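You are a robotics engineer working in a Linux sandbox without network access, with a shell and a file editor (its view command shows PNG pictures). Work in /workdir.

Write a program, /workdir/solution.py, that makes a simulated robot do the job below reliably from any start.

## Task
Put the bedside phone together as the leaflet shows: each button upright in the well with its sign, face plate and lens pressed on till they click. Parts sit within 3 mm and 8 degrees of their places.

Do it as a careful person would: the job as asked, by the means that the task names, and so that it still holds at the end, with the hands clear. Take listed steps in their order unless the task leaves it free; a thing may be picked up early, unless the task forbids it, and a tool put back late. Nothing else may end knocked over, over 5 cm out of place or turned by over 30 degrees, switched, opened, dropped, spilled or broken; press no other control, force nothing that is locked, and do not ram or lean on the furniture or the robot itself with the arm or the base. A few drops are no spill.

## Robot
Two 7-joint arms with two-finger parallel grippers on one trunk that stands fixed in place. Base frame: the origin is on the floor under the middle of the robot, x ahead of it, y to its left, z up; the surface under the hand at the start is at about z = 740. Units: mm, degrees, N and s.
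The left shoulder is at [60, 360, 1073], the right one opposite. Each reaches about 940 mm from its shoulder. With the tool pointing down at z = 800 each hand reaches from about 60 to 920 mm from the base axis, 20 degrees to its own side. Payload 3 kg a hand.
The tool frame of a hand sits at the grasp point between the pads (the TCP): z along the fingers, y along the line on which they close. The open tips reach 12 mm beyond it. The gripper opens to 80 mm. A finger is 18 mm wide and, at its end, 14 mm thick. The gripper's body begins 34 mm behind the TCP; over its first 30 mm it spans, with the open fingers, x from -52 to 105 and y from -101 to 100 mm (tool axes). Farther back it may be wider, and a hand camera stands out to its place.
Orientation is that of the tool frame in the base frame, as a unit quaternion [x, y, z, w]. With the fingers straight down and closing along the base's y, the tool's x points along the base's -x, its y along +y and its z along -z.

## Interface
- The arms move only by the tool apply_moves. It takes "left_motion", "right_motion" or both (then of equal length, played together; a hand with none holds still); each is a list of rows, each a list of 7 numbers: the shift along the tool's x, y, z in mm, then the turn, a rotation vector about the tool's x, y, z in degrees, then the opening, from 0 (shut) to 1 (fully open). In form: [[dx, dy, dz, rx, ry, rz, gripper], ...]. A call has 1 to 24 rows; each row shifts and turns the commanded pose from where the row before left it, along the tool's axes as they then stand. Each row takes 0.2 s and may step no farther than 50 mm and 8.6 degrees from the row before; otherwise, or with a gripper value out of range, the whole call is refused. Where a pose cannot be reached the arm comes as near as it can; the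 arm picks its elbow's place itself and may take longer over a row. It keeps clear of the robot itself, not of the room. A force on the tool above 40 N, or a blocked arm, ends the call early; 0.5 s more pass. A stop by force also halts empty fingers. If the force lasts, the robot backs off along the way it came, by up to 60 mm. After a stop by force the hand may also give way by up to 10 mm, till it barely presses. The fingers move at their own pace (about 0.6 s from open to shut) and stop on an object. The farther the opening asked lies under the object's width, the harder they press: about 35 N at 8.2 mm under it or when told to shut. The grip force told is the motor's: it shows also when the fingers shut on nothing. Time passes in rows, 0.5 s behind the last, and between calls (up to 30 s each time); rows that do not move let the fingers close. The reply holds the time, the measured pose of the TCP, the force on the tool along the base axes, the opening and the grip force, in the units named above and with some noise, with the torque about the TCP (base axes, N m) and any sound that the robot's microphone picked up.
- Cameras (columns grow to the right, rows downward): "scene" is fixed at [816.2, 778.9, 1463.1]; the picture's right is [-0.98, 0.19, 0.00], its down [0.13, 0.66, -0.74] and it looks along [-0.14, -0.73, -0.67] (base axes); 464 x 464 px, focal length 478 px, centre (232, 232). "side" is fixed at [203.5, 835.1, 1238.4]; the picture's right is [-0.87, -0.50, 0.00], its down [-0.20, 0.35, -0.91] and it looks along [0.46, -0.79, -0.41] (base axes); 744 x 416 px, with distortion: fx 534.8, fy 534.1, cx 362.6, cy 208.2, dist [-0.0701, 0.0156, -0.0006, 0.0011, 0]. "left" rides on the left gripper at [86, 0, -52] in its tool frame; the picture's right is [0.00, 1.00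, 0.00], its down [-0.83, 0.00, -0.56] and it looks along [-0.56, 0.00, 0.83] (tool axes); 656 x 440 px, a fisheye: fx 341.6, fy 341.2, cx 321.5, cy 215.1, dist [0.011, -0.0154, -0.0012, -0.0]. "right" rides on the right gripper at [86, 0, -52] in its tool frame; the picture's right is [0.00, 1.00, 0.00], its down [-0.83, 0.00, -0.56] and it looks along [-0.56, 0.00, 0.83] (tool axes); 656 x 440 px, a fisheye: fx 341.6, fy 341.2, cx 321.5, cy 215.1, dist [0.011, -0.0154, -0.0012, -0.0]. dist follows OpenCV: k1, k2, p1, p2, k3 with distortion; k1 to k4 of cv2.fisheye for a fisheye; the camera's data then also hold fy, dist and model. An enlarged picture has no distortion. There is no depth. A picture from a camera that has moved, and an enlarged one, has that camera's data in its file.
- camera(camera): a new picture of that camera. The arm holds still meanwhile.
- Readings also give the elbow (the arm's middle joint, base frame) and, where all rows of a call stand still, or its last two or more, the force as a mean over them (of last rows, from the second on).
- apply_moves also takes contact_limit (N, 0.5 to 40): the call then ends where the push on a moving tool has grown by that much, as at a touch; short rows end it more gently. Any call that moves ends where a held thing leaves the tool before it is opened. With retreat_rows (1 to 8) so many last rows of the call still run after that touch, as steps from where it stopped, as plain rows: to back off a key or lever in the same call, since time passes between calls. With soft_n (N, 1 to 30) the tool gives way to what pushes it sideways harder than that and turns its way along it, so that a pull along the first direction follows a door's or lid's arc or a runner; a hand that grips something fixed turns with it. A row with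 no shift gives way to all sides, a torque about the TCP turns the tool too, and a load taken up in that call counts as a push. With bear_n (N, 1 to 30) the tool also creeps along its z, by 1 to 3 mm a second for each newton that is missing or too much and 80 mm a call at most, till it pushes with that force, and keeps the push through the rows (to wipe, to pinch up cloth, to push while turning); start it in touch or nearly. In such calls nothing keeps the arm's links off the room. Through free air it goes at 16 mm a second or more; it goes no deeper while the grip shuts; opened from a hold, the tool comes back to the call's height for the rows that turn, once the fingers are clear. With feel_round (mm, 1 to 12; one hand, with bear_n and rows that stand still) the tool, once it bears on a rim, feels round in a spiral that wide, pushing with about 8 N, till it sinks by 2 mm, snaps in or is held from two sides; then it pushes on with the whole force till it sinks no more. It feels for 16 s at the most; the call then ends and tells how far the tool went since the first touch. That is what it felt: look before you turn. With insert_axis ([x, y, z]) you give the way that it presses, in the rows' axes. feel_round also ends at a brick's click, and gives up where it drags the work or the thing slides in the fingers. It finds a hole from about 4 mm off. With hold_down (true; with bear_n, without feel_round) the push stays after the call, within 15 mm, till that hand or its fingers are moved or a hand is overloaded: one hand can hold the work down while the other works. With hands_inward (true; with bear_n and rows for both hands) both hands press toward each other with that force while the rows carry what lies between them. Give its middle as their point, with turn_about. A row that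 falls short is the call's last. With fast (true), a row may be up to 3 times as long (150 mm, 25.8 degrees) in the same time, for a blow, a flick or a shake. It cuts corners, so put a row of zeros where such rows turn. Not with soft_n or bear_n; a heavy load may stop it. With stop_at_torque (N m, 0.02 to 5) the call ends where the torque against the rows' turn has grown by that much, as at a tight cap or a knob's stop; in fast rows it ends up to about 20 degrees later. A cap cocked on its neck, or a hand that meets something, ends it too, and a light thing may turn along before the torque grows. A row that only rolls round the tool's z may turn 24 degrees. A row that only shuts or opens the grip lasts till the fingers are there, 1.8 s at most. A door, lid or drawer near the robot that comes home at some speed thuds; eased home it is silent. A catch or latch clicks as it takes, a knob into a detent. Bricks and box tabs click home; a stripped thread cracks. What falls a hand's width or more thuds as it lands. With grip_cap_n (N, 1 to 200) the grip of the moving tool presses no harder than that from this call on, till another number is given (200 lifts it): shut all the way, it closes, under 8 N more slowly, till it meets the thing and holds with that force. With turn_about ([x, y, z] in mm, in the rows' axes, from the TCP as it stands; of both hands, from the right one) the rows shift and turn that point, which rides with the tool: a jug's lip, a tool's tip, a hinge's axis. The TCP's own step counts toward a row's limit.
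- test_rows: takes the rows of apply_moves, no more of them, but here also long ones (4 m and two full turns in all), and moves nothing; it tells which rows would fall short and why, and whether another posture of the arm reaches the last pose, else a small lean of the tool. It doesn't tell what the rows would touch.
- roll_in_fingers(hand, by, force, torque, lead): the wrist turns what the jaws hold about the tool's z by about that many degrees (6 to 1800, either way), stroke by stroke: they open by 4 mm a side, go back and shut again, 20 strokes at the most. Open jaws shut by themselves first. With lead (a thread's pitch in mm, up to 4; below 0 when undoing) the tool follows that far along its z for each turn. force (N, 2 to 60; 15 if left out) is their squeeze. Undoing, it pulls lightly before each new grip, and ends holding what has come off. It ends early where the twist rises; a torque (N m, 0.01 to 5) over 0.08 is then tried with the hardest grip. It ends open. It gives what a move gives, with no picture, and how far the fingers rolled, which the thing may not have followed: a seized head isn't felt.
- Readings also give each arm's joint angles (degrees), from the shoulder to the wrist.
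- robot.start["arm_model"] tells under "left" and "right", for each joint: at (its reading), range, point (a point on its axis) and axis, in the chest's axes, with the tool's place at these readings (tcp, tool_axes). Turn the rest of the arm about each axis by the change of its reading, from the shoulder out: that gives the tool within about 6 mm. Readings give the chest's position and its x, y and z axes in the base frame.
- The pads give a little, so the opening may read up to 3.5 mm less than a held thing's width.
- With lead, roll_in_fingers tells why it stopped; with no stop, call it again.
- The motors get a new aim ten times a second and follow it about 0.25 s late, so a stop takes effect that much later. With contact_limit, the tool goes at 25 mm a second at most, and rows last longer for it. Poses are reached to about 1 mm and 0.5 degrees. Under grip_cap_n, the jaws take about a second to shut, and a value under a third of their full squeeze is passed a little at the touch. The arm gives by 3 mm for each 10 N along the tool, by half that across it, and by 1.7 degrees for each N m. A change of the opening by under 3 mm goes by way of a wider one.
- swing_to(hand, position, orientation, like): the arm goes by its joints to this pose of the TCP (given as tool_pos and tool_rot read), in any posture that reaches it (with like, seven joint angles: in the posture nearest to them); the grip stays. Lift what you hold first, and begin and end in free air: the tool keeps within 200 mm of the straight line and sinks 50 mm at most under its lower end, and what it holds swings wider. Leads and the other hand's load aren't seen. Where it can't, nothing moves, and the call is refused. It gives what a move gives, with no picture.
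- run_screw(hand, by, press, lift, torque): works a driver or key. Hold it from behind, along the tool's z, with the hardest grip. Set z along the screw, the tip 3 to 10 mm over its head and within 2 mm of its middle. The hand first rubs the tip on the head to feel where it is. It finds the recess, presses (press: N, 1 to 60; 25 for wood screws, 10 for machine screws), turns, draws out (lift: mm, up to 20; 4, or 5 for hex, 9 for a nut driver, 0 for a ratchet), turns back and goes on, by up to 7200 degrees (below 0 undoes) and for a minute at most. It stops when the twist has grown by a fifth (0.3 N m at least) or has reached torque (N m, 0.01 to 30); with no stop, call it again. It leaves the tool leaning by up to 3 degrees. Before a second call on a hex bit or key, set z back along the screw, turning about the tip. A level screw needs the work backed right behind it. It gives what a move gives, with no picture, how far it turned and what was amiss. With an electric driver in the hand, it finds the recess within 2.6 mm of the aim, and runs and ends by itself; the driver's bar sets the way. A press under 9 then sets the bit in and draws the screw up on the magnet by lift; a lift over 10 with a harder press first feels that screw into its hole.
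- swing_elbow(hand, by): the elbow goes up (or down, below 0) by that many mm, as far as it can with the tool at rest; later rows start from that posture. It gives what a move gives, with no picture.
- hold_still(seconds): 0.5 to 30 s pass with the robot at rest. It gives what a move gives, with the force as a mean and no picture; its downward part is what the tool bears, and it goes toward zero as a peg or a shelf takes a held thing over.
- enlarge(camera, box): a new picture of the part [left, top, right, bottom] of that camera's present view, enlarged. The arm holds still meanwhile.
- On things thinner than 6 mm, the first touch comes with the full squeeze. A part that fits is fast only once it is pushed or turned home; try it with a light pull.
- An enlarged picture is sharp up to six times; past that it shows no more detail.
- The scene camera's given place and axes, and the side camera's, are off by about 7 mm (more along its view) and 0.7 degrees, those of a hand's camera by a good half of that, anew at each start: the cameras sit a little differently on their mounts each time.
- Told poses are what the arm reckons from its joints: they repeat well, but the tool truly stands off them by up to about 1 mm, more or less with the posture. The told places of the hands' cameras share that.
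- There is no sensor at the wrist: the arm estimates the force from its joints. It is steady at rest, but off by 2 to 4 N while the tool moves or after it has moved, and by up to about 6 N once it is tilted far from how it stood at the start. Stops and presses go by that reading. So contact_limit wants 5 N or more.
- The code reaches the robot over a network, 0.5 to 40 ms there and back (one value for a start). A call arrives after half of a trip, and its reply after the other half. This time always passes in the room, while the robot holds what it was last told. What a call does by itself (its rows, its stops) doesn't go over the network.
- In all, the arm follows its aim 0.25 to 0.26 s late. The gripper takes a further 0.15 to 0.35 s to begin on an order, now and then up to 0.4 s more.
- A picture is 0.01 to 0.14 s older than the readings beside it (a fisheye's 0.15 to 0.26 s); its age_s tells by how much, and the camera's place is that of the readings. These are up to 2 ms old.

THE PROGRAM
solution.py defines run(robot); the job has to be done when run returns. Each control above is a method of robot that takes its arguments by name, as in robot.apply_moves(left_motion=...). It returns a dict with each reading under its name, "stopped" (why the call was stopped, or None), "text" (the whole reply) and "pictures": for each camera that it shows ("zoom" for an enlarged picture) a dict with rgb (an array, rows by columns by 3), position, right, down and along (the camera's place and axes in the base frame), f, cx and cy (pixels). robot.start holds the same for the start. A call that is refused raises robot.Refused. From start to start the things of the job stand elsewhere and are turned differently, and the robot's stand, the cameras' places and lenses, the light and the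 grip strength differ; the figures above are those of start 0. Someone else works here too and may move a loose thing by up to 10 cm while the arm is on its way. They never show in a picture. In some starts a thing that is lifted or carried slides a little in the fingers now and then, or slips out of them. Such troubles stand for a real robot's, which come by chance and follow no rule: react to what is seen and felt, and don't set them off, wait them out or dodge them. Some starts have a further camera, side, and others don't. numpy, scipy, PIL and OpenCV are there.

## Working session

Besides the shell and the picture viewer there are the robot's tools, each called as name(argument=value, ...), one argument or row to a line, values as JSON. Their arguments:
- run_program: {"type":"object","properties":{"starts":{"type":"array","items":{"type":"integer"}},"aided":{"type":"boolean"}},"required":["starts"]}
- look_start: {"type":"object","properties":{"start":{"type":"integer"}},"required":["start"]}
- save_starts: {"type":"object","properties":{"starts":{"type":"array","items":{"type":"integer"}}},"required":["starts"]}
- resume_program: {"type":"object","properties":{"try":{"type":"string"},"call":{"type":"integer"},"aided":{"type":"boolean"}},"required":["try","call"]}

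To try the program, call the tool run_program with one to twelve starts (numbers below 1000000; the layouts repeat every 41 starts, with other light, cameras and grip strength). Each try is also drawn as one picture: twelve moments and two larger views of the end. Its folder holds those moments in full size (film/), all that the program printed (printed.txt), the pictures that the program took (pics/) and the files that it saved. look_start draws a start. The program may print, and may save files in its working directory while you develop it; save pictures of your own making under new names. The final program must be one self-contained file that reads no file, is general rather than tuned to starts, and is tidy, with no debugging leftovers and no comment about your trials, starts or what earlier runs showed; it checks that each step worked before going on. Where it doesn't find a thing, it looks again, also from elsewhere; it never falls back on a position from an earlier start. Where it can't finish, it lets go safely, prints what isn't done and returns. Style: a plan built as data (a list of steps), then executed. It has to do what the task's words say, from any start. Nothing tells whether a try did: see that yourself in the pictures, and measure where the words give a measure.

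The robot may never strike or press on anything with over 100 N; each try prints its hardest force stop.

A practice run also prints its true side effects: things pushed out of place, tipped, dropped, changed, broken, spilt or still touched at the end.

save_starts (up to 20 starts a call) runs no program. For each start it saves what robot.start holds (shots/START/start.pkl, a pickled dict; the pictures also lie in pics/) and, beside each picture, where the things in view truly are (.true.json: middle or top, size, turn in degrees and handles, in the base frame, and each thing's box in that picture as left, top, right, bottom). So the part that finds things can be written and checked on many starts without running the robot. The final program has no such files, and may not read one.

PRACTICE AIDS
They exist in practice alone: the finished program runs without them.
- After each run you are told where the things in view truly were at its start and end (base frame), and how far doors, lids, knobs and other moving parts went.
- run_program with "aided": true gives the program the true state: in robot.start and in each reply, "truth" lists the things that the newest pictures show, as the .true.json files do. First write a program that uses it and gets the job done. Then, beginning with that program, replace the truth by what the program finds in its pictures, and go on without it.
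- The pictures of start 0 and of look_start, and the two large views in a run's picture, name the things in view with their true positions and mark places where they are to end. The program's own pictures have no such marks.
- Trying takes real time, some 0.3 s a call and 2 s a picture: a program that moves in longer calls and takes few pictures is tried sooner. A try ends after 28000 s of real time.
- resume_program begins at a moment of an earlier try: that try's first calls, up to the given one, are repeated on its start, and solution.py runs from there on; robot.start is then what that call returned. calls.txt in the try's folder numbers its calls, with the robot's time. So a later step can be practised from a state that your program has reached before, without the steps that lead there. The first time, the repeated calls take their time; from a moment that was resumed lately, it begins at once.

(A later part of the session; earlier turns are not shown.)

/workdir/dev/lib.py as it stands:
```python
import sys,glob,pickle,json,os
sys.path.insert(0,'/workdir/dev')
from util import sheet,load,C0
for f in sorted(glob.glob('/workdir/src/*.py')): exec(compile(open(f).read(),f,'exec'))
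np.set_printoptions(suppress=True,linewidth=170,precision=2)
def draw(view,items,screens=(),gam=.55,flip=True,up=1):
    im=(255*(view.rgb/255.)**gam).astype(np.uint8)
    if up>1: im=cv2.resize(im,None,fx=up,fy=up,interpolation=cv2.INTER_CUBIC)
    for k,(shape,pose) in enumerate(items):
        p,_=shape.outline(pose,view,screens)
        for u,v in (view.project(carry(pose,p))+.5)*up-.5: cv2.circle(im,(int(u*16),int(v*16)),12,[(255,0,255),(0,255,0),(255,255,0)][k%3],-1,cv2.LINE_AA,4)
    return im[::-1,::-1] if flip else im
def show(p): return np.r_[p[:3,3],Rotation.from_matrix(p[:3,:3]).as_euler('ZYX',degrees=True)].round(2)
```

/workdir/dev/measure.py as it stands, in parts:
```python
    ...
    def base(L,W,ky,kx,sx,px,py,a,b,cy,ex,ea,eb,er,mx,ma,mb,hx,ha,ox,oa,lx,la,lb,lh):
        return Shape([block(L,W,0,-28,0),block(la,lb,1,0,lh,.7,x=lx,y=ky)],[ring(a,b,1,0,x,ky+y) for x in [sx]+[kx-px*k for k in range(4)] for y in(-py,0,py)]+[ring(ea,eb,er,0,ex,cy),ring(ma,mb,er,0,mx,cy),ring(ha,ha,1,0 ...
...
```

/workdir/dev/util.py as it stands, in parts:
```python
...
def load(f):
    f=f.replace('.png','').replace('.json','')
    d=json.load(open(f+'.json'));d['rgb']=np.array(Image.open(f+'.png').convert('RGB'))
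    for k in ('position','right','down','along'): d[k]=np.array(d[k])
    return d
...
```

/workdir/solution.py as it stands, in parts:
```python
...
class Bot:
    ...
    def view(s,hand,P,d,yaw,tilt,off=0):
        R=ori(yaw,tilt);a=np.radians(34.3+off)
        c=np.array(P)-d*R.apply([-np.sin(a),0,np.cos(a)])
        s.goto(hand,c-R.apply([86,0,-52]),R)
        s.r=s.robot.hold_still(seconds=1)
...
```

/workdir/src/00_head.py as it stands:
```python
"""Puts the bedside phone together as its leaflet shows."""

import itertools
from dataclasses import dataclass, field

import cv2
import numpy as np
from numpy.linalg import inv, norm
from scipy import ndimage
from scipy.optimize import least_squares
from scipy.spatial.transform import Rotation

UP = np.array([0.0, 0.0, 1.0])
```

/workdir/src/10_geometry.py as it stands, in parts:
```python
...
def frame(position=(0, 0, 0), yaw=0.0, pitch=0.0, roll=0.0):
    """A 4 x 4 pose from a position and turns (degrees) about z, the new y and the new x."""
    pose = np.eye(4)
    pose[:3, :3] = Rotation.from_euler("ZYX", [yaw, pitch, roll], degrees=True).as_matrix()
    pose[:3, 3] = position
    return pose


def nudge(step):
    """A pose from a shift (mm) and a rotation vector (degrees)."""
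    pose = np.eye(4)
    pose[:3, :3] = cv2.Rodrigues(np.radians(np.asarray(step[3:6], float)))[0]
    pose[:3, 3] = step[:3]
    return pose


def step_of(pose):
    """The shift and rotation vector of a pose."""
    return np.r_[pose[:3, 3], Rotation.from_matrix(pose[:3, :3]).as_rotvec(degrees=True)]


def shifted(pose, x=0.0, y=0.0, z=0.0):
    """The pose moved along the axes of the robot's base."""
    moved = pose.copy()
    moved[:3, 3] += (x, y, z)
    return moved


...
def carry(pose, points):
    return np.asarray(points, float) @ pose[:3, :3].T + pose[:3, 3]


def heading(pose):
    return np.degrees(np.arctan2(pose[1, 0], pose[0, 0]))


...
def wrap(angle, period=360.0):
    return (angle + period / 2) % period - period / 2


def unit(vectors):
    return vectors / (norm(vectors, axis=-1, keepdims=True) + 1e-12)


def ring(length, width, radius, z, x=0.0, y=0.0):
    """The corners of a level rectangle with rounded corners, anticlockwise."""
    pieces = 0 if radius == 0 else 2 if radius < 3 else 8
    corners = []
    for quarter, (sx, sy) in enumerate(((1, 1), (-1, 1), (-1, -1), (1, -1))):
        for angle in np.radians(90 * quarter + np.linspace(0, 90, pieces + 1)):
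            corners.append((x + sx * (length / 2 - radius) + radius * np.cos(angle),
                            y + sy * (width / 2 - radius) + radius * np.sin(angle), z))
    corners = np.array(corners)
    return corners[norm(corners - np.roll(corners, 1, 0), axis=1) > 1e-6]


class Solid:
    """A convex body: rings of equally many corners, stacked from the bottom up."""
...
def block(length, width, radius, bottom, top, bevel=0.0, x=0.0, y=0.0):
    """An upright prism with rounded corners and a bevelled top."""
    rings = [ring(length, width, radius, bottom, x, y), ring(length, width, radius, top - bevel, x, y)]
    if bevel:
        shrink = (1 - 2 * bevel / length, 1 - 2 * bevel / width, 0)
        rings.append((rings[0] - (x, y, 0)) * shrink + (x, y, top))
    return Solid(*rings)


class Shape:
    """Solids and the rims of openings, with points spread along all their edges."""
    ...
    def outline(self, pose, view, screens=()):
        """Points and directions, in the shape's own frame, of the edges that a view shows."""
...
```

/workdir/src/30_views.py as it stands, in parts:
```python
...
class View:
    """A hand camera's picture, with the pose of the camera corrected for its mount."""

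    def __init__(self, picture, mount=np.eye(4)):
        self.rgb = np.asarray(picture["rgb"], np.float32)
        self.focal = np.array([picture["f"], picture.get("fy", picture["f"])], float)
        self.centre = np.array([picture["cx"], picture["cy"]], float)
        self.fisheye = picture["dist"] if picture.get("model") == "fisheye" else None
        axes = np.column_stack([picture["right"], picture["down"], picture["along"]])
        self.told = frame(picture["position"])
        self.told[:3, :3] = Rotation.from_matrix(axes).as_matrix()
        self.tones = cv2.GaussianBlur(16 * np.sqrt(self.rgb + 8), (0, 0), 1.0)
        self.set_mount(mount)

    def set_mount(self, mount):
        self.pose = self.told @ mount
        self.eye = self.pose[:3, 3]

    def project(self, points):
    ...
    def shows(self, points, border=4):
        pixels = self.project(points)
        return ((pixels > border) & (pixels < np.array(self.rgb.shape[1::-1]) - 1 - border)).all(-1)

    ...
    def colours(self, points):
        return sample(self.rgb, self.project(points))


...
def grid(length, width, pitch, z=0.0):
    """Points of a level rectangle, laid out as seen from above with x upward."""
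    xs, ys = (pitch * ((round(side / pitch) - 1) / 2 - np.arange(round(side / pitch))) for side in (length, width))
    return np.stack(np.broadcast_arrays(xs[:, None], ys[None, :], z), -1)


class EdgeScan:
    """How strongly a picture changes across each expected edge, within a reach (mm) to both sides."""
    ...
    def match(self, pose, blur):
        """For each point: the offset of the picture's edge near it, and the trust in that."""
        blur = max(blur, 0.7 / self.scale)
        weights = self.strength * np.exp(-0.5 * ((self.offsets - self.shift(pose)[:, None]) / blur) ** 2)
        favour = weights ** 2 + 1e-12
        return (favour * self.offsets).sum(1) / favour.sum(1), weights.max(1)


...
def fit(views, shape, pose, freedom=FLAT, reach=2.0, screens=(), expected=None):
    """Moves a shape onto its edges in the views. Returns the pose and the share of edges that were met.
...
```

View /workdir/pics/b.png

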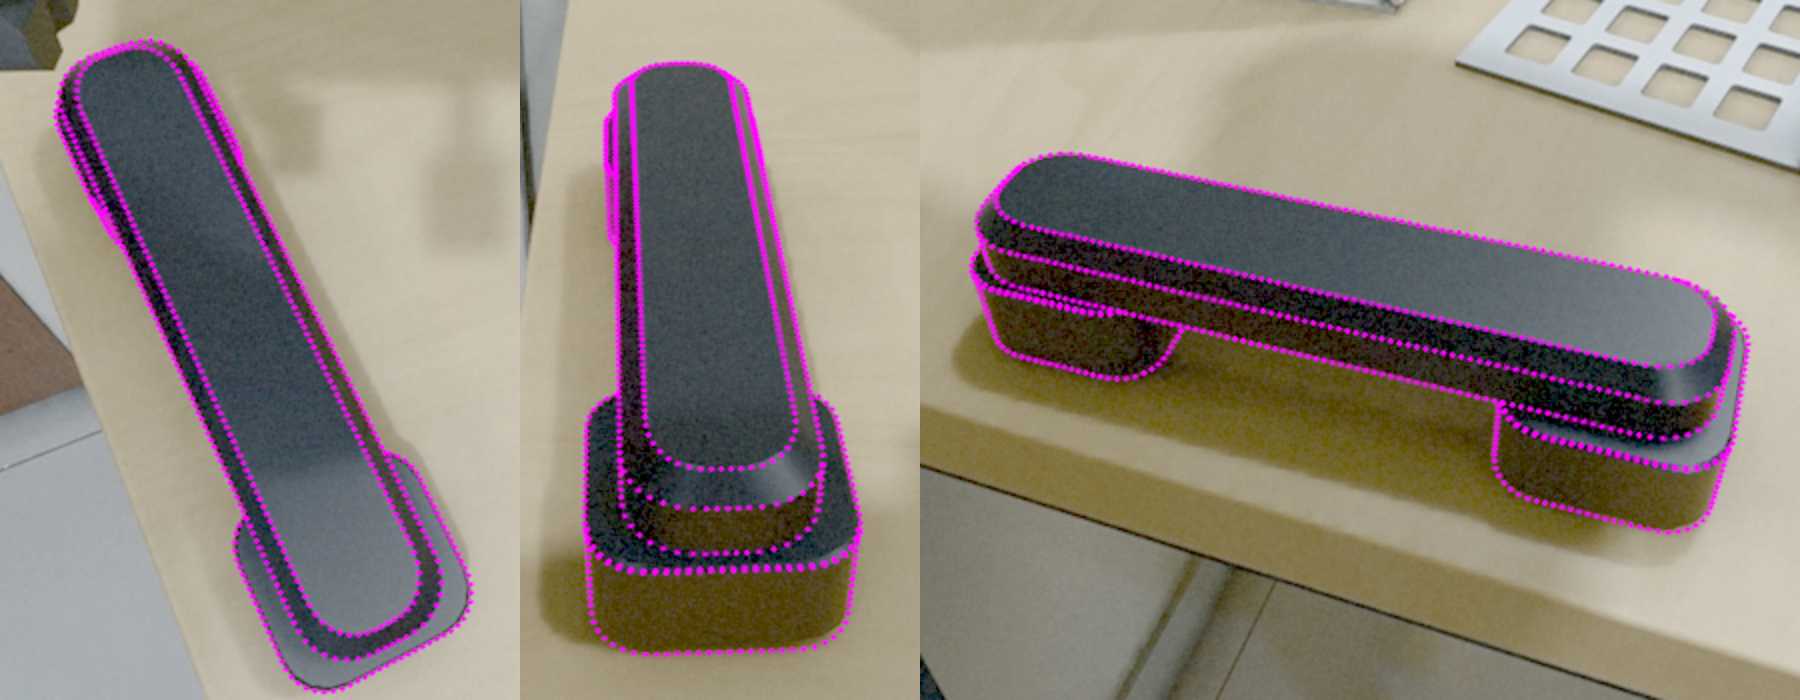

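```bash
cd /workdir; python3 - <<'E'
import re
s=open('src/10_geometry.py').read()
s=s.replace('''def ring(length, width, radius, z, x=0.0, y=0.0):''','''def ring(length, width, radius, z, x=0.0, y=0.0, inset=0.0):''')
s=s.replace('''+ radius * np.cos(angle)''','''+ (radius - inset) * np.cos(angle)''').replace('''+ radius * np.sin(angle)''','''+ (radius - inset) * np.sin(angle)''')
s=s.replace('''        shrink = (1 - 2 * bevel / length, 1 - 2 * bevel / width, 0)
        rings.append((rings[0] - (x, y, 0)) * shrink + (x, y, top))
''','''        rings.append(ring(length, width, radius, top, x, y, bevel))
''')
open('src/10_geometry.py','w').write(s)
s=open('src/30_views.py').read()
s=s.replace('def __init__(self, picture, mount=np.eye(4)):','def __init__(self, picture, mount=np.zeros(7)):')
s=s.replace('self.focal = np.array([picture','self.told_focal = np.array([picture')
s=s.replace('''        self.pose = self.told @ mount
''','''        """mount: the camera's shift and turn off its told pose, and the error of its focal length in per cent."""
        self.pose = self.told @ nudge(mount)
        self.focal = self.told_focal * (1 + mount[6] / 100)
''')
open('src/30_views.py','w').write(s)
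E
cat > src/20_kit.py <<'E'
# ---------------------------------------------------------------- the kit
# Every part has its origin in the middle of its underside, x toward the top of the phone and z up.

DECK = 30.0
WELL_FLOOR = 20.0
KEY_ROWS = {58: ("red", "green", "blue"), -2: "123", -26: "456", -50: "789", -74: "*0#"}
WELLS = {sign: (x, y) for x, signs in KEY_ROWS.items() for sign, y in zip(signs, (-8, -36, -64))}
PLATE_PLACE = (-9, -36)
CRADLE_Y = 64

BASE = Shape([block(206, 200, 0, 0, DECK), block(7.4, 30, 1.1, DECK, DECK + 6.3, 0.7, 90.4, -36)],
             [ring(19, 23, 1, DECK, *well) for well in WELLS.values()]
             + [ring(54.4, 54.4, 7.2, DECK, 68, CRADLE_Y), ring(50.4, 46.4, 7.2, DECK, -68, CRADLE_Y),
                ring(13, 13, 1, DECK, 25, CRADLE_Y), ring(37.4, 37.4, 18.7, DECK, -14, CRADLE_Y)], 2.0)
BUTTON = Shape([block(18, 22, 1.2, 1.2, 9.5), block(15, 19, 2, 9.5, 22.1, 1.4)])
PLATE = Shape([block(170, 100, 0, 0, 3), block(12, 88, 1.5, 3, 17.5, 0.8, 37)],
              [ring(16.9, 20.9, 2, 3, x - PLATE_PLACE[0], y - PLATE_PLACE[1]) for x, y in WELLS.values()], 2.0)
LENS = Shape([block(14.8, 37.8, 0, 0, 11.8)])
SOUNDER = Shape([block(36, 36, 18, 1.2, 20, 1)])
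PLUNGER = Shape([block(12, 12, 1.4, 1.2, 25, 1.2)])
HANDSET = Shape([block(51, 51, 11, 1.5, 23.5, x=68), block(47, 43, 11, 1.5, 23.5, x=-68),
                 block(180, 38, 14, 23.5, 40, 5)], spacing=2.0)
LEAFLET = Shape([Solid(ring(140, 520, 0, 0, 175), ring(2, 520, 0, 275, 250))], spacing=30.0)


E
cat > src/40_arm.py <<'E'
# ---------------------------------------------------------------- the arms
# A hand's pose is its tool frame turned over: z points up the fingers, x away from the camera.

TURN_OVER = np.diag([-1.0, 1.0, -1.0, 1.0])
UPPER_ARM, FOREARM, FOREARM_BEND = 326.6, 392.8, 12.1
WRIST_OFFSET, HAND_LENGTH = 88.0, 207.0
ROLL_MIDDLE, ROLL_RANGE = 45.0, 164.0
FULL_OPENING = 80.0
TIP = 12.0
MAX_ROWS = 24
HAND_BODY = Shape([Solid(ring(46, 202, 0, 34), ring(62, 206, 0, 125)), block(26, 70, 0, 58, 102, x=41),
                   Solid(ring(8, 30, 0, 44, -96), ring(40, 30, 0, 60, -92), ring(40, 30, 0, 85, -92)),
                   block(110, 110, 0, 110, 300)], spacing=8.0)


@functools.lru_cache(maxsize=None)
def fingers(opening):
    solids = []
    for side in (-1, 1):
        y = side * (opening / 2 + 7)
        solids.append(Solid(ring(11, 14, 0, -TIP, 0, y), ring(18, 14, 0, 3 - TIP, 0, y), ring(18, 14, 0, 7, 0, y)))
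        solids.append(Solid(ring(18, 9, 0, 7, 0, y + 5 * side), ring(22, 14, 0, 34, 0, y + 16 * side)))
    return Shape(solids, spacing=3.0)


class Arm:
    """One arm with its gripper and hand camera."""

    def __init__(self, robot, name):
        self.robot, self.name, self.reply = robot, name, robot.start
        self.side = 1 if name == "left" else -1
        self.shoulder = np.add(robot.start["chest position"], robot.start["arm_model"][name]["point"][0])
        self.aim, self.grip = self.pose, FULL_OPENING
        self.mount = np.zeros(7)
        self.finder = View(robot.start["pictures"][name])
        self.camera = inv(self.pose) @ self.finder.told
        self.base = None

    @property
    def pose(self):
        tool = frame(self.reply[self.name + "_tool_pos"])
        tool[:3, :3] = Rotation.from_quat(self.reply[self.name + "_tool_rot"]).as_matrix()
        return tool @ TURN_OVER

    @property
    def opening(self):
        return self.reply[self.name + "_opening"]

    @property
    def force(self):
        return np.array(self.reply[self.name + "_wrist_force"])

    def strain(self, pose):
        """0 for a comfortable pose, more near the arm's limits, infinite beyond them."""
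        back = carry(inv(pose), self.shoulder) - HAND_LENGTH * UP
        out = norm(back[:2]) - WRIST_OFFSET
        span = np.hypot(out, back[2])
        if not 250 < span < UPPER_ARM + FOREARM:
            return np.inf
        corner = np.arccos((FOREARM ** 2 + span ** 2 - UPPER_ARM ** 2) / (2 * FOREARM * span))
        bend = np.degrees(np.arctan2(out, back[2]) - corner) - FOREARM_BEND
        roll = wrap(np.degrees(np.arctan2(-back[1], -back[0])) - self.side * ROLL_MIDDLE)
        sway = np.degrees(np.arcsin(abs(unit(np.cross(pose[:3, 3] - self.shoulder, pose[:3, 2]))[2])))
        room = np.array([(UPPER_ARM + FOREARM - 2 - span) / 30, (bend - 5) / 20,
                         (ROLL_RANGE - 10 - sway / 2 - abs(roll)) / 15, (50 - sway) / 40])
        return np.inf if room.min() < 0 else (np.clip(1 - room, 0, 1) ** 2).sum()

    def angles(self, pose):
        """Yaw, pitch and roll of a pose, the yaw unwound to where the wrist can turn."""
        angles = Rotation.from_matrix(pose[:3, :3]).as_euler("ZYX", degrees=True)
        away = pose[:3, 3] - self.shoulder
        middle = np.degrees(np.arctan2(away[1], away[0])) - self.side * ROLL_MIDDLE
        return np.r_[middle + wrap(angles[0] - middle), angles[1:]]

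    def way(self, start, end, stride, turn=8.0):
        """Poses on the straight way between two poses, at most a stride (mm) and a turn (degrees) apart."""
        first, last = (np.r_[pose[:3, 3], self.angles(pose)] for pose in (start, end))
        count = int(np.ceil(max(1, norm((last - first)[:3]) / stride, norm((last - first)[3:]) / turn)))
        return [frame(stop[:3], *stop[3:]) for stop in np.linspace(first, last, count + 1)[1:]]

    def move(self, *legs, rest=2, **options):
        """Goes through legs, each a pose and a stride per row. Returns why it stopped early, or None."""
        poses = [self.aim]
        for pose, stride in legs:
            poses += self.way(poses[-1], pose, stride)
        poses += [poses[-1]] * rest
        for first in range(0, len(poses) - 1, MAX_ROWS):
            piece = poses[first:first + MAX_ROWS + 1]
            rows = [[*step_of(TURN_OVER @ inv(a) @ b @ TURN_OVER).round(4).tolist(), self.grip / FULL_OPENING]
                    for a, b in zip(piece, piece[1:])]
            self.reply = self.robot.apply_moves(**{self.name + "_motion": rows}, **options)
            self.aim = piece[-1]
            if self.reply["stopped"]:
                break
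        miss = step_of(inv(self.aim) @ self.pose)
        lost = self.reply["stopped"] or norm(miss[:3]) > 4
        self.aim = self.aim @ nudge(miss if lost else miss / 2)
        return self.reply["stopped"]

    def set_grip(self, opening):
        self.grip = min(opening, FULL_OPENING)
        self.move(rest=3)

    def picture(self):
        return View(self.robot.camera(camera=self.name)["pictures"][self.name], self.mount)

    def close_up(self, points):
        """An enlarged picture that takes in the points as far as the camera sees them."""
        self.finder.told = self.pose @ self.camera
        self.finder.set_mount(self.mount)
        size = np.array(self.finder.rgb.shape[1::-1])
        pixels = np.clip(self.finder.project(points), 0, size)
        half = np.maximum(np.ptp(pixels, axis=0) / 2, 40)
        middle = np.clip((pixels.min(0) + pixels.max(0)) / 2, half, size - half)
        box = np.r_[middle - half, middle + half].round().astype(int).tolist()
        return View(self.robot.enlarge(camera=self.name, box=box)["pictures"]["zoom"], self.mount)

    def viewpoint(self, target, distance, slant=10.0, yaw=0.0):
        """A pose that looks at the target at a slant from upright, or from as near to there as the arm reaches."""
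        forward = carry(frame(yaw=yaw), (1, 0, 0))
        eye = target + distance * (np.cos(np.radians(slant)) * UP - np.sin(np.radians(slant)) * forward)
        outward = unit((target - self.shoulder) * (1, 1, 0))
        for shift in sorted(range(-400, 200, 20), key=abs):
            sight = target - eye - shift * outward
            pitch = np.clip(25 - np.degrees(np.arctan2(sight @ forward, -sight[2])), -25, 35)
            pose = frame(eye + shift * outward, yaw, pitch) @ frame(-self.camera[:3, 3])
            if self.strain(pose) < 0.5:
                return pose
        return None


def around(point, radius):
    """Points that span a ball."""
    return point + radius * np.vstack([np.eye(3), -np.eye(3), unit(ring(2, 2, 0, 0))])


E
cat > src/35_finding.py <<'E'
# ---------------------------------------------------------------- finding things

def edge_maps(view, scale, pitch):
    """For eight directions: how clearly an edge runs across it near each pixel of a reduced picture."""
    zoom = min(1.0, 2.0 / (scale * pitch))
    tones = cv2.resize(view.tones, None, fx=zoom, fy=zoom, interpolation=cv2.INTER_AREA)
    du, dv = (cv2.Sobel(tones, cv2.CV_32F, *order, scale=1 / 8) for order in ((1, 0), (0, 1)))
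    slopes = np.array([norm(du * np.cos(a) + dv * np.sin(a), axis=2) for a in np.arange(8) * np.pi / 8])
    slopes = np.clip(slopes - 1.5 * np.roll(slopes, 4, axis=0), 0, None)
    return ndimage.maximum_filter(slopes / (slopes + 2.5), (1, 2, 2)), zoom


def search(view, shape, poses, radius, pitch=1.0, keep=3, screens=()):
    """Tries the poses at level shifts within a radius, and fits the best. Returns (pose, share), best first."""
    scale = view.focal[0] / norm(carry(poses[0], shape.middle) - view.eye)
    maps, zoom = edge_maps(view, scale, pitch)
    shifts = grid(2 * radius + pitch, 2 * radius + pitch, pitch).reshape(-1, 3)
    trials = []
    for pose in poses:
        points, tangents = shape.outline(pose, view, screens)
        if len(points) < 20:
            continue
        skip = 1 + len(points) // 250
        world, tangents = carry(pose, points[::skip]), tangents[::skip] @ pose[:3, :3].T
        along = view.project(world + tangents) - view.project(world)
        bins = np.round(np.arctan2(along[:, 0], -along[:, 1]) * 8 / np.pi).astype(int) % 8
        pixels = (view.project(world + shifts[:, None]) * zoom).astype(int).clip(0, np.array(maps.shape[:0:-1]) - 1)
        scores = maps[bins, pixels[..., 1], pixels[..., 0]].mean(1)
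        trials.append((scores.max(), shifted(pose, *shifts[scores.argmax()])))
    trials.sort(key=lambda trial: -trial[0])
    fits = [fit([view], shape, pose, reach=1.5 * pitch, screens=screens) for _, pose in trials[:keep]]
    return sorted(fits, key=lambda found: -found[1])


def blobs(mask, points, least, most):
    """The points of each patch of a mask whose area (mm2) lies between two bounds."""
    labels, count = ndimage.label(mask)
    areas = np.bincount(labels.ravel(), minlength=count + 1) * norm(points[0, 0] - points[0, 1]) ** 2
    return [points[labels == label] for label in range(1, count + 1) if least <= areas[label] <= most]


def box_of(points):
    """The pose (x along the longer side), length and width of the rectangle round level points."""
    middle, (length, width), angle = cv2.minAreaRect(points[:, :2].astype(np.float32))
    return frame((*middle, points[0, 2]), angle + 90 * (width > length)), max(length, width), min(length, width)


def spot_base(view, table):
    """Rough poses of dark squares of the base's size, the likeliest first."""
    points = grid(900, 1300, 4, table + DECK) + (750, 0, 0)
    red = np.log(view.colours(points)[..., 0] + 5)
    seen = view.shows(points)
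    found = []
    for darker in (0.5, 0.8):
        dark = ndimage.binary_closing(seen & (red < np.percentile(red[seen], 70) - darker), iterations=2)
        for patch in blobs(ndimage.binary_opening(dark, np.ones((25, 25))), points, 25000, 70000):
            pose, length, width = box_of(patch)
            found.append((abs(length - 220) + abs(width - 210), frame((*pose[:2, 3], table), wrap(heading(pose), 90))))
    return [pose for _, pose in sorted(found, key=lambda item: item[0])]


LOOSE = (10, 10, 10, 2, 2, 5)


def find_base(view, rough, radius, turns=(-4, -2, 0, 2, 4)):
    found = search(view, BASE, [rough @ frame(yaw=turn) for turn in turns], radius, 2.5, keep=1)
    if not found:
        return rough, 0.0
    return fit([view], BASE, fit([view], BASE, found[0][0], LOOSE, 4.0)[0], LOOSE, 1.5)


def calibrate(sightings):
    """The camera's mount and the base's pose that agree best with (view, base pose) pairs."""
    scans = [EdgeScan(view, BASE, pose, 1.0) for view, pose in sightings]
    matches = [scan.match(pose, 0.25) for scan, (_, pose) in zip(scans, sightings)]
    level = frame(sightings[0][1][:3, 3], heading(sightings[0][1]))
    spread = np.array([5, 5, 5, 0.5, 0.5, 0.5, 1, 30, 30, 30, 0.1, 0.1, 5])

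    def errors(unknown):
        misses = []
        for scan, (target, trust) in zip(scans, matches):
            scan.view.set_mount(unknown[:7])
            misses.append((scan.shift(level @ nudge(unknown[7:])) - target) * trust)
        return np.concatenate(misses + [unknown / spread])

    best = least_squares(errors, np.zeros(13), method="lm").x
    return best[:7], level @ frame(best[7:10], best[12])


E
sed -i 's/^import itertools/import functools\nimport itertools/' src/00_head.py
cat > dev/t_survey.py <<'E'
import pickle,time
def run(robot):
    arms=[Arm(robot,n) for n in('left','right')]
    log=[]
    def keep(tag,a,v): log.append((tag,a.name,a.pose,dict(rgb=v.rgb.astype(np.uint8),f=v.told_focal[0],fy=v.told_focal[1],cx=v.centre[0],cy=v.centre[1],position=v.told[:3,3],right=v.told[:3,0],down=v.told[:3,1],along=v.told[:3,2],dist=v.fisheye,model=None if v.fisheye is None else 'fisheye')));return v
    park=lambda a:a.move((frame((400,a.side*470,1060)),45),rest=0)
    park(arms[1]);a=arms[0]
    a.move((frame((520,80,1110),0,5),45))
    c=spot_base(keep('first',a,a.picture()),740);print([p[:3,3].round() for p in c])
    rough=c[0]
    for a in arms:
        S=[]
        for d,sl,yaw in[(300,20,0),(210,45,-20),(260,25,-100),(260,0,-175)]:
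            p=a.viewpoint(carry(rough,(0,0,DECK)),d,sl,yaw*a.side)
            if p is None: print('none');continue
            a.move((p,45))
            v=keep('cal',a,a.close_up(carry(rough,ring(240,240,0,DECK))))
            b,q=find_base(v,rough,25 if not S else 12);print(a.name,step_of(inv(p)@a.pose).round(1),a.angles(p).round(),b[:3,3].round(1),round(q,2),a.reply[a.name+'_joint angles'])
            S.append((v,b));a.mount,a.base=calibrate(S);rough=a.base
            S=[(v,fit([v],BASE,a.base,LOOSE,1.5)[0]) for v,_ in S]
        print('CAL',a.mount.round(2),a.base[:3,3].round(2),round(heading(a.base),2))
        for x,y in ([(-130,0),(90,330),(-130,330)] if a.side>0 else [(-130,0),(90,-320),(-130,-320)]):
            t=carry(a.base,(x,y,0));p=a.viewpoint(t,420,10,0);a.move((p,45))
            keep('tile',a,a.close_up(t+ring(380,400,60,0)))
        park(a)
    pickle.dump((log,{a.name:(a.mount,a.base) for a in arms}),open('log.pkl','wb'))
E
cat src/*.py dev/t_survey.py > solution.py; python3 - <<'E'
import sys;sys.path.insert(0,'dev')
from lib import *
import time
for s in range(20):
    st=pickle.load(open(f'shots/{s}/start.pkl','rb'))
    print(s,[show(p)[[0,1,3]].round() for p in spot_base(View(st['pictures']['left']),740)],end=';')
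L=pickle.load(open('runs/004_start0/log.pkl','rb'))
S=[]
for i in range(0,12,2):
    t=time.time();v=View(L[i]);b,q=find_base(v,frame((715,60,740)),25);print(show(b),q,time.time()-t);S.append((v,b))
t=time.time();m,b=calibrate(S);print(m,show(b),time.time()-t)
for v,_ in S: p,q=fit([v],BASE,b,LOOSE);print(show(p),q)
E
```

```text
0 [array([716.,  68.,   0.]), array([714.,  66.,   0.]), array([804., 518.,   0.]), array([1052., -241.,  -44.]), array([1050., -244.,   42.])];1 [array([628.,  74.,   0.]), array([622.,  74.,   0.]), array([738., 546.,   0.]), array([738., 546.,   0.]), array([1058.,  -97.,  -41.])];2 [array([1096., -120.,    0.]), array([846., 544.,   0.]), array([842., 544.,   0.]), array([650.,  76.,   0.])];3 [array([722., 126.,   0.]), array([722., 122.,   0.]), array([1068.,  -24.,    0.]), array([796., 574.,   0.]), array([1054.,  -21.,  -23.]), array([808., 574.,   0.])];4 [array([714.,  22.,   0.]), array([714.,  22.,   0.]), array([806., 518.,   0.]), array([802., 518.,   0.]), array([1060., -141.,  -43.])];5 [array([764.,  36.,   0.]), array([764.,  34.,   0.]), array([880., 526.,   0.]), array([1088.,  -42.,    0.]), array([888., 524.,   0.])];6 [array([1078., -122.,    0.]), array([620., 134.,   0.]), array([622., 132.,   0.]), array([714., 566.,   0.]), array([706., 566.,   0.])];7 [array([768., 116.,   0.]), array([734., 570.,   0.]), array([738., 570.,   0.])];8 [array([768.,  70.,   0.]), array([766.,  70.,   0.]), array([1058., -204.,    0.]), array([1058., -204.,    0.]), array([810., 546.,   0.])];9 [array([768., 130.,   0.]), array([766., 126.,   0.]), array([1074.,  -24.,    0.]), array([1088.,  -30.,    0.]), array([834., 572.,   0.]), array([852., 572.,   0.])];10 [array([770.,  26.,   0.]), array([768.,  24.,   0.]), array([1060.,  548.,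    0.]), array([758., 494.,   0.]), array([1070., -160.,  -45.]), array([1068., -164.,   43.])];11 [array([668., 118.,   0.]), array([668., 118.,   0.]), array([818., 566.,   0.]), array([816., 566.,   0.])];12 [array([674., -34.,   0.]), array([690., -34.,   0.])];13 [array([1092., -448.,    0.]), array([706., -30.,   0.]), array([708., -28.,   0.])];14 [array([670.,  86.,   0.]), array([668.,  84.,   0.]), array([1066.,  -48.,    0.]), array([782., 550.,   0.]), array([788., 550.,   0.])];15 [array([818., 126.,   0.]), array([818., 124.,   0.]), array([812., 572.,   0.]), array([1102.,  -64.,    0.]), array([816., 572.,   0.])];16 [array([666.,  22.,   0.]), array([678.,  22.,   0.])];17 [array([708.,  26.,   0.]), array([708.,  26.,   0.]), array([764., 518.,   0.])];18 [array([778.,  68.,   0.]), array([778.,  66.,   0.]), array([922., 546.,   0.])];19 [array([722.,  20.,   0.]), array([718.,  20.,   0.]), array([1110.,  536.,    0.]), array([1033., -185.,  -45.])];[722.15  68.43 746.11   0.22   0.23   0.08] 0.851285481785255 0.380673885345459
[720.29  68.15 744.83   0.26   0.17   0.05] 0.8205869479631759 0.1981656551361084
[720.61  72.47 745.12   0.24   0.11   0.2 ] 0.8734060668630065 0.18459343910217285
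[723.96  74.85 744.75   0.25  -0.07   0.18] 0.7965643590363144 0.1899564266204834
[722.55  64.85 745.21   0.27   0.1   -0.14] 0.8703834760744432 0.17412352561950684
[723.29  67.16 746.29   0.26   0.21   0.04] 0.844384220227194 0.2398843765258789
[ 1.84 -0.26  8.16 -0.21 -0.11  0.08 -0.13] [725.34  69.64 738.85   0.14   0.     0.  ] 0.16054296493530273
[725.31  69.72 738.8    0.12  -0.    -0.  ] 0.8517891469946686
[725.4   69.5  738.73   0.13  -0.06   0.01] 0.8214177256091653
[725.34  69.71 738.95   0.12  -0.02   0.01] 0.8729722334507443
[725.31  69.51 738.63   0.13  -0.03  -0.03] 0.7951744815931511
[725.32  69.51 739.06   0.15  -0.09  -0.01] 0.8708207279861159
[725.34  69.73 738.95   0.15  -0.02   0.04] 0.8448364252367493
```

```bash
cd /workdir; python3 - <<'E'
s=open('dev/t_survey.py').read()
s=s.replace("    rough=c[0]\n","""    for r in c:
        rough,q=find_base(keep('check',a,a.close_up(carry(r,ring(280,280,0,DECK)))),r,35);print('cand',round(q,2))
        if q>.55: break
""").replace("print([p[:3,3].round() for p in c])","")
open('dev/t_survey.py','w').write(s)
E
cat src/*.py dev/t_survey.py > solution.py
```

```text
(no output)
```

run_program(
  starts=[2,14,15,10],
  aided=true,
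)

```text
start 2: the program ran to its end; ended at 51 s after 34 calls; force stops 0; side effects: none; picture: runs/007_start2/film.png
truly, at the start (base frame, mm): one button middle [432.0, 41.0, 751.0], turned 160.0 degrees; two button middle [519.0, -104.0, 751.0], turned -153.0 degrees; three button middle [594.0, -83.0, 751.0], turned -12.0 degrees; four button middle [628.0, -145.0, 751.0], turned -131.0 degrees; five button middle [693.0, -322.0, 751.0], turned 165.0 degrees; six button middle [582.0, -213.0, 751.0], turned 70.0 degrees; seven button middle [385.0, 68.0, 751.0], turned 33.0 degrees; eight button middle [419.0, -352.0, 751.0], turned -106.0 degrees; nine button middle [692.0, -161.0, 751.0], turned -18.0 degrees; star button middle [640.0, -297.0, 751.0], turned 105.0 degrees; zero button middle [622.0, -359.0, 751.0], turned -2.0 degrees; hash button middle [544.0, -281.0, 751.0], turned 135.0 degrees; red service button middle [675.0, -232.0, 751.0], turned 63.0 degrees; green service button middle [460.0, -308.0, 751.0], turned -139.0 degrees; blue service button middle [446.0, -105.0, 751.0], turned -63.0 degrees; hook plunger middle [484.0, 76.0, 752.0], turned 170.0 degrees
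truly, at the end (base frame, mm): one button middle [432.0, 41.0, 751.0], turned 160.0 degrees; two button middle [519.0, -104.0, 751.0], turned -153.0 degrees; three button middle [594.0, -83.0, 751.0], turned -12.0 degrees; four button middle [628.0, -145.0, 751.0], turned -131.0 degrees; five button middle [693.0, -322.0, 751.0], turned 165.0 degrees; six button middle [582.0, -213.0, 751.0], turned 70.0 degrees; seven button middle [385.0, 68.0, 751.0], turned 33.0 degrees; eight button middle [419.0, -352.0, 751.0], turned -106.0 degrees; nine button middle [692.0, -161.0, 751.0], turned -18.0 degrees; star button middle [640.0, -297.0, 751.0], turned 105.0 degrees; zero button middle [622.0, -359.0, 751.0], turned -2.0 degrees; hash button middle [544.0, -281.0, 751.0], turned 135.0 degrees; red service button middle [675.0, -232.0, 751.0], turned 63.0 degrees; green service button middle [460.0, -308.0, 751.0], turned -139.0 degrees; blue service button middle [446.0, -105.0, 751.0], turned -63.0 degrees; hook plunger middle [484.0, 76.0, 752.0], turned 170.0 degrees
cand 0.8
left [ 0.4 -0.5 -0.2 -0.2  0.  -0. ] [0. 5. 0.] [624.6  71.8 737. ] 0.82 [18.6, 18.5, 9.5, 105.4, -0.6, 60.8, 28.0]
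left [ 0.2  0.2  0.1 -0.1 -0.2  0.1] [-20. -16.   0.] [624.5  72.4 736.2] 0.79 [19.1, 19.6, 7.7, 127.7, -14.0, 17.3, 18.8]
left [ 0.4  0.1 -0.  -0.   0.  -0.1] [-100.   -0.    0.] [626.3  69.9 737.4] 0.74 [-0.4, 23.9, 27.8, 107.3, -13.9, 52.2, -66.1]
left [-0.6  0.5  0.2  0.1  0.1 -0.1] [-175.   25.    0.] [626.4  70.  737.7] 0.8 [0.7, 13.3, 29.7, 128.5, -49.7, 26.8, -103.9]
CAL [-1.27  2.19  0.59  0.06 -0.13  0.12 -0.2 ] [626.23  69.99 737.78] -0.15
right [ 0.6  0.1 -0.6  0.1  0.2 -0.1] [0. 5. 0.] [622.2  75.3 733. ] 0.77 [24.1, 33.7, 17.3, 83.3, -6.6, 68.4, 41.7]
right [-0.1 -0.6 -0.4  0.1 -0.   0.2] [ 20. -20.   0.] [625.3  74.  733.4] 0.71 [28.3, 27.7, 10.0, 114.7, -29.4, 21.1, 42.3]
right [-0.5  0.3 -0.2  0.1  0.2 -0.4] [100.  -0.   0.] [620.9  69.  735.5] 0.72 [8.7, 39.6, 35.1, 86.7, -24.8, 61.7, -50.1]
right [ 0.1 -0.   0.1  0.  -0.   0.2] [175.  25.   0.] [626.2  70.9 740.1] 0.77 [7.3, 29.7, 39.6, 108.2, -57.1, 44.1, -93.6]
CAL [-3.51  4.5  -5.1  -0.47 -0.08 -0.43 -0.19] [625.99  70.77 740.53] 0.39

start 14: the program ran to its end; ended at 52 s after 34 calls; force stops 0; side effects: none; picture: runs/007_start14/film.png
truly, at the start (base frame, mm): one button middle [464.0, -9.0, 751.0], turned -127.0 degrees; two button middle [554.0, -279.0, 751.0], turned -146.0 degrees; three button middle [510.0, -98.0, 751.0], turned 47.0 degrees; four button middle [607.0, -368.0, 751.0], turned -160.0 degrees; five button middle [447.0, 232.0, 751.0], turned 23.0 degrees; six button middle [519.0, 297.0, 751.0], turned 120.0 degrees; seven button middle [465.0, -279.0, 751.0], turned 91.0 degrees; eight button middle [512.0, 59.0, 751.0], turned -101.0 degrees; nine button middle [592.0, -86.0, 751.0], turned 29.0 degrees; star button middle [470.0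, -182.0, 751.0], turned 63.0 degrees; zero button middle [639.0, -148.0, 751.0], turned -19.0 degrees; hash button middle [600.0, -247.0, 751.0], turned -154.0 degrees; red service button middle [540.0, -199.0, 751.0], turned -18.0 degrees; green service button middle [717.0, -212.0, 751.0], turned 19.0 degrees; blue service button middle [447.0, -329.0, 751.0], turned -62.0 degrees; hook plunger middle [671.0, -80.0, 752.0], turned 15.0 degrees
truly, at the end (base frame, mm): one button middle [464.0, -9.0, 751.0], turned -127.0 degrees; two button middle [554.0, -279.0, 751.0], turned -146.0 degrees; three button middle [510.0, -98.0, 751.0], turned 47.0 degrees; four button middle [607.0, -368.0, 751.0], turned -160.0 degrees; five button middle [447.0, 232.0, 751.0], turned 23.0 degrees; six button middle [519.0, 297.0, 751.0], turned 120.0 degrees; seven button middle [465.0, -279.0, 751.0], turned 91.0 degrees; eight button middle [512.0, 59.0, 751.0], turned -101.0 degrees; nine button middle [592.0, -86.0, 751.0], turned 29.0 degrees; star button middle [470.0, -182.0, 751.0], turned 63.0 degrees; zero button middle [639.0, -148.0, 751.0], turned -19.0 degrees; hash button middle [600.0, -247.0, 751.0], turned -154.0 degrees; red service button middle [540.0, -199.0, 751.0], turned -18.0 degrees; green service button middle [717.0, -212.0, 751.0], turned 19.0 degrees; blue service button middle [447.0, -329.0, 751.0], turned -62.0 degrees; hook plunger middle [671.0, -80.0, 752.0], turned 15.0 degrees
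cand 0.85
left [ 0.4  0.8 -0.1 -0.   0.   0.1] [0. 5. 0.] [677.3  76.2 734.8] 0.86 [13.6, 27.0, 13.2, 93.1, -4.2, 65.1, 27.8]
left [ 0.   0.4 -0.2  0.3 -0.1  0.1] [-20. -20.   0.] [679.5  73.2 735.7] 0.75 [14.0, 22.7, 9.8, 123.7, -19.4, 14.8, 20.5]
left [-0.1  0.   0.6 -0.   0.2  0.2] [-100.    0.    0.] [676.   68.6 740.2] 0.76 [-4.5, 33.2, 33.1, 95.1, -20.9, 58.1, -64.2]
left [ 0.8 -0.7 -0.   0.1 -0.2 -0.2] [-175.   25.    0.] [675.1  69.6 738.7] 0.81 [-8.0, 21.6, 37.8, 119.8, -54.3, 31.6, -105.3]
CAL [-4.87  1.13 -4.36  0.24 -0.3  -0.38  0.01] [674.96  69.2  739.  ] 0.06
right [ 0.7 -0.2 -2.2 -0.1 -0.1 -0. ] [0. 5. 0.] [674.7  74.6 736.4] 0.86 [27.3, 41.7, 11.8, 69.0, -5.2, 73.9, 38.1]
right [-0.5  0.   0.  -0.1  0.1  0.1] [ 20. -20.   0.] [676.9  74.7 738.2] 0.76 [29.2, 32.7, 7.3, 105.3, -22.2, 24.5, 33.5]
right [-0.3 -0.1 -0.7  0.1  0.1 -0. ] [100.  -0.   0.] [671.3  70.2 737.5] 0.76 [13.6, 46.4, 29.5, 72.5, -22.9, 67.0, -55.6]
right [ 0.2 -0.2 -0.1  0.2 -0.3  0.1] [175.  25.   0.] [675.   70.9 740.5] 0.81 [12.4, 33.5, 32.2, 99.9, -52.7, 43.9, -100.5]
CAL [-2.9  -0.27 -4.42 -0.46 -0.25  0.24  0.2 ] [675.09  70.52 740.27] -0.14

start 15: the program ran to its end; ended at 48 s after 34 calls; force stops 0; side effects: none; picture: runs/007_start15/film.png
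truly, at the start (base frame, mm): one button middle [811.0, -109.0, 751.0], turned 106.0 degrees; two button middle [598.0, 267.0, 751.0], turned 43.0 degrees; three button middle [672.0, 31.0, 751.0], turned -161.0 degrees; four button middle [669.0, -180.0, 751.0], turned 171.0 degrees; five button middle [700.0, -272.0, 751.0], turned 88.0 degrees; six button middle [802.0, -325.0, 751.0], turned -97.0 degrees; seven button middle [664.0, -45.0, 751.0], turned -42.0 degrees; eight button middle [926.0, -204.0, 751.0], turned -24.0 degrees; nine button middle [663.0, 90.0, 751.0], turned 139.0 degrees; star button middle [629.0, -3.0, 751.0], turned 84.0 degrees; zero button middle [802.0, -193.0, 751.0], turned -74.0 degrees; hash button middle [612.0, -195.0, 751.0], turned -51.0 degrees; red service button middle [597.0, 138.0, 751.0], turned -166.0 degrees; green service button middle [769.0, -67.0, 751.0], turned 152.0 degrees; blue service button middle [825.0, -266.0, 751.0], turned 42.0 degrees; hook plunger middle [730.0, -112.0, 752.0], turned 43.0 degrees
truly, at the end (base frame, mm): one button middle [811.0, -109.0, 751.0], turned 106.0 degrees; two button middle [598.0, 267.0, 751.0], turned 43.0 degrees; three button middle [672.0, 31.0, 751.0], turned -161.0 degrees; four button middle [669.0, -180.0, 751.0], turned 171.0 degrees; five button middle [700.0, -272.0, 751.0], turned 88.0 degrees; six button middle [802.0, -325.0, 751.0], turned -97.0 degrees; seven button middle [664.0, -45.0, 751.0], turned -42.0 degrees; eight button middle [926.0, -204.0, 751.0], turned -24.0 degrees; nine button middle [663.0, 90.0, 751.0], turned 139.0 degrees; star button middle [629.0, -3.0, 751.0], turned 84.0 degrees; zero button middle [802.0, -193.0, 751.0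], turned -74.0 degrees; hash button middle [612.0, -195.0, 751.0], turned -51.0 degrees; red service button middle [597.0, 138.0, 751.0], turned -166.0 degrees; green service button middle [769.0, -67.0, 751.0], turned 152.0 degrees; blue service button middle [825.0, -266.0, 751.0], turned 42.0 degrees; hook plunger middle [730.0, -112.0, 752.0], turned 43.0 degrees
cand 0.82
left [-0.1 -0.2 -0.3  0.2  0.2  0. ] [0. 2. 0.] [829.9 124.6 740. ] 0.78 [12.6, 50.3, 9.2, 53.0, -6.8, 78.8, 20.0]
left [ 0.2 -0.1 -0.1 -0.2  0.1 -0.1] [-20. -20.   0.] [829.5 124.2 739.9] 0.77 [6.0, 40.0, 12.1, 93.5, -11.9, 27.7, 3.4]
left [ 0.  -0.3  0.5  0.1  0.1  0.2] [-100.   -0.    0.] [826.5 118.6 739.2] 0.79 [1.5, 55.2, 26.4, 54.7, -21.9, 74.2, -76.5]
left [ 0.5  0.3 -0.   0.1  0.1 -0.2] [-175.   25.    0.] [825.6 121.6 737.3] 0.8 [-7.0, 38.9, 31.8, 94.0, -50.2, 36.8, -123.0]
CAL [-4.22 -3.32 -1.74  0.24  0.17  0.13  0.13] [825.19 121.55 738.08] -0.23
right [ 1.5 -1.1 -1.7 -0.1  0.2 -0.2] [ 0. -9.  0.] [824.3 116.1 738.8] 0.83 [28.8, 49.4, 8.6, 54.9, -12.1, 69.5, 37.8]
right [ 0.9 -2.  -1.2 -0.1 -0.1  0. ] [ 20. -20.   0.] [824.9 117.  737.1] 0.82 [28.0, 62.3, 9.7, 52.9, -17.3, 46.3, 21.1]
right [-0.2 -0.5  0.1  0.  -0.1 -0. ] [100.  -7.  -0.] [822.4 122.9 738.1] 0.8 [16.3, 59.5, 28.7, 47.3, -18.4, 74.6, -64.2]
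right [ -2.9  54.9  20.2  14.8 -27.2 -64. ] [175.  29.   0.] [824.7 120.1 736.1] 0.83 [24.5, 70.3, 25.7, 24.9, -22.0, 86.4, -75.1]
CAL [ 3.11  5.21 -2.1   0.4   0.29 -0.48 -0.14] [824.2  120.54 742.11] 0.13

start 10: the program ran to its end; ended at 51 s after 34 calls; force stops 0; side effects: none; picture: runs/007_start10/film.png
truly, at the start (base frame, mm): one button middle [597.0, 3.0, 751.0], turned -131.0 degrees; two button middle [553.0, -255.0, 751.0], turned -138.0 degrees; three button middle [760.0, -233.0, 751.0], turned -166.0 degrees; four button middle [838.0, -224.0, 751.0], turned -36.0 degrees; five button middle [579.0, -209.0, 751.0], turned 52.0 degrees; six button middle [658.0, -144.0, 751.0], turned 138.0 degrees; seven button middle [614.0, -99.0, 751.0], turned -176.0 degrees; eight button middle [751.0, -292.0, 751.0], turned 110.0 degrees; nine button middle [542.0, 82.0, 751.0], turned 47.0 degrees; star button middle [798.0, -300.0, 751.0], turned -136.0 degrees; zero button middle [709.0, -278.0, 751.0], turned -111.0 degrees; hash button middle [609.0, -342.0, 751.0], turned 65.0 degrees; red service button middle [758.0, -156.0, 751.0], turned -131.0 degrees; green service button middle [646.0, -407.0, 751.0], turned 39.0 degrees; blue service button middle [905.0, -350.0, 751.0], turned 43.0 degrees; hook plunger middle [598.0, 193.0, 752.0], turned 172.0 degrees
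truly, at the end (base frame, mm): one button middle [597.0, 3.0, 751.0], turned -131.0 degrees; two button middle [553.0, -255.0, 751.0], turned -138.0 degrees; three button middle [760.0, -233.0, 751.0], turned -166.0 degrees; four button middle [838.0, -224.0, 751.0], turned -36.0 degrees; five button middle [579.0, -209.0, 751.0], turned 52.0 degrees; six button middle [658.0, -144.0, 751.0], turned 138.0 degrees; seven button middle [614.0, -99.0, 751.0], turned -176.0 degrees; eight button middle [751.0, -292.0, 751.0], turned 110.0 degrees; nine button middle [542.0, 82.0, 751.0], turned 47.0 degrees; star button middle [798.0, -300.0, 751.0], turned -136.0 degrees; zero button middle [709.0, -278.0, 751.0], turned -111.0 degrees; hash button middle [609.0, -342.0, 751.0], turned 65.0 degrees; red service button middle [758.0, -156.0, 751.0], turned -131.0 degrees; green service button middle [646.0, -407.0, 751.0], turned 39.0 degrees; blue service button middle [905.0, -350.0, 751.0], turned 43.0 degrees; hook plunger middle [598.0, 193.0, 752.0], turned 172.0 degrees
cand 0.84
left [ 0.   0.5 -0.5  0.   0.2  0. ] [0. 2. 0.] [775.6  23.1 741.5] 0.86 [20.3, 45.4, 8.7, 60.9, -5.4, 75.9, 27.9]
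left [-0.1  0.4  0.3  0.  -0.1 -0. ] [-20. -20.   0.] [774.   24.5 739.8] 0.77 [17.6, 37.1, 8.6, 97.6, -14.8, 26.1, 15.7]
left [-0.1  0.1 -0.1  0.1  0.2  0. ] [-100.   -0.    0.] [777.   18.9 739.2] 0.79 [11.4, 57.6, 25.1, 49.9, -21.8, 76.1, -69.0]
left [-0.  -0.2  0.3 -0.   0.1  0.4] [-175.   25.    0.] [774.8  21.2 736.8] 0.82 [5.5, 37.2, 28.2, 94.2, -49.4, 39.5, -113.5]
CAL [-3.09 -1.28  2.87  0.31  0.16  0.18  0.27] [774.81  21.16 736.78] -0.14
right [-0.3 -0.  -1.4 -0.1 -0.1 -0. ] [0. 2. 0.] [781.8  18.5 744.5] 0.78 [23.2, 51.8, 10.3, 51.3, -7.4, 79.1, 31.3]
right [ 0.1  0.1 -1.2  0.   0.2 -0. ] [ 20. -20.   0.] [779.8  20.7 745.1] 0.67 [20.0, 41.6, 9.9, 89.6, -17.2, 30.5, 19.7]
right [-0.1  0.4 -0.2  0.1  0.2 -0.1] [100.  -1.   0.] [777.2  24.  741.3] 0.7 [12.6, 57.4, 27.1, 50.8, -22.3, 75.8, -66.2]
right [ 0.2 -0.   0.2  0.1  0.1 -0. ] [175.  25.   0.] [776.   21.6 738.8] 0.74 [9.7, 41.5, 28.6, 87.0, -50.0, 43.9, -112.7]
CAL [ 1.06 -6.6   0.1   0.2   0.32 -0.31  0.44] [775.82  21.04 739.01] 0.26
```

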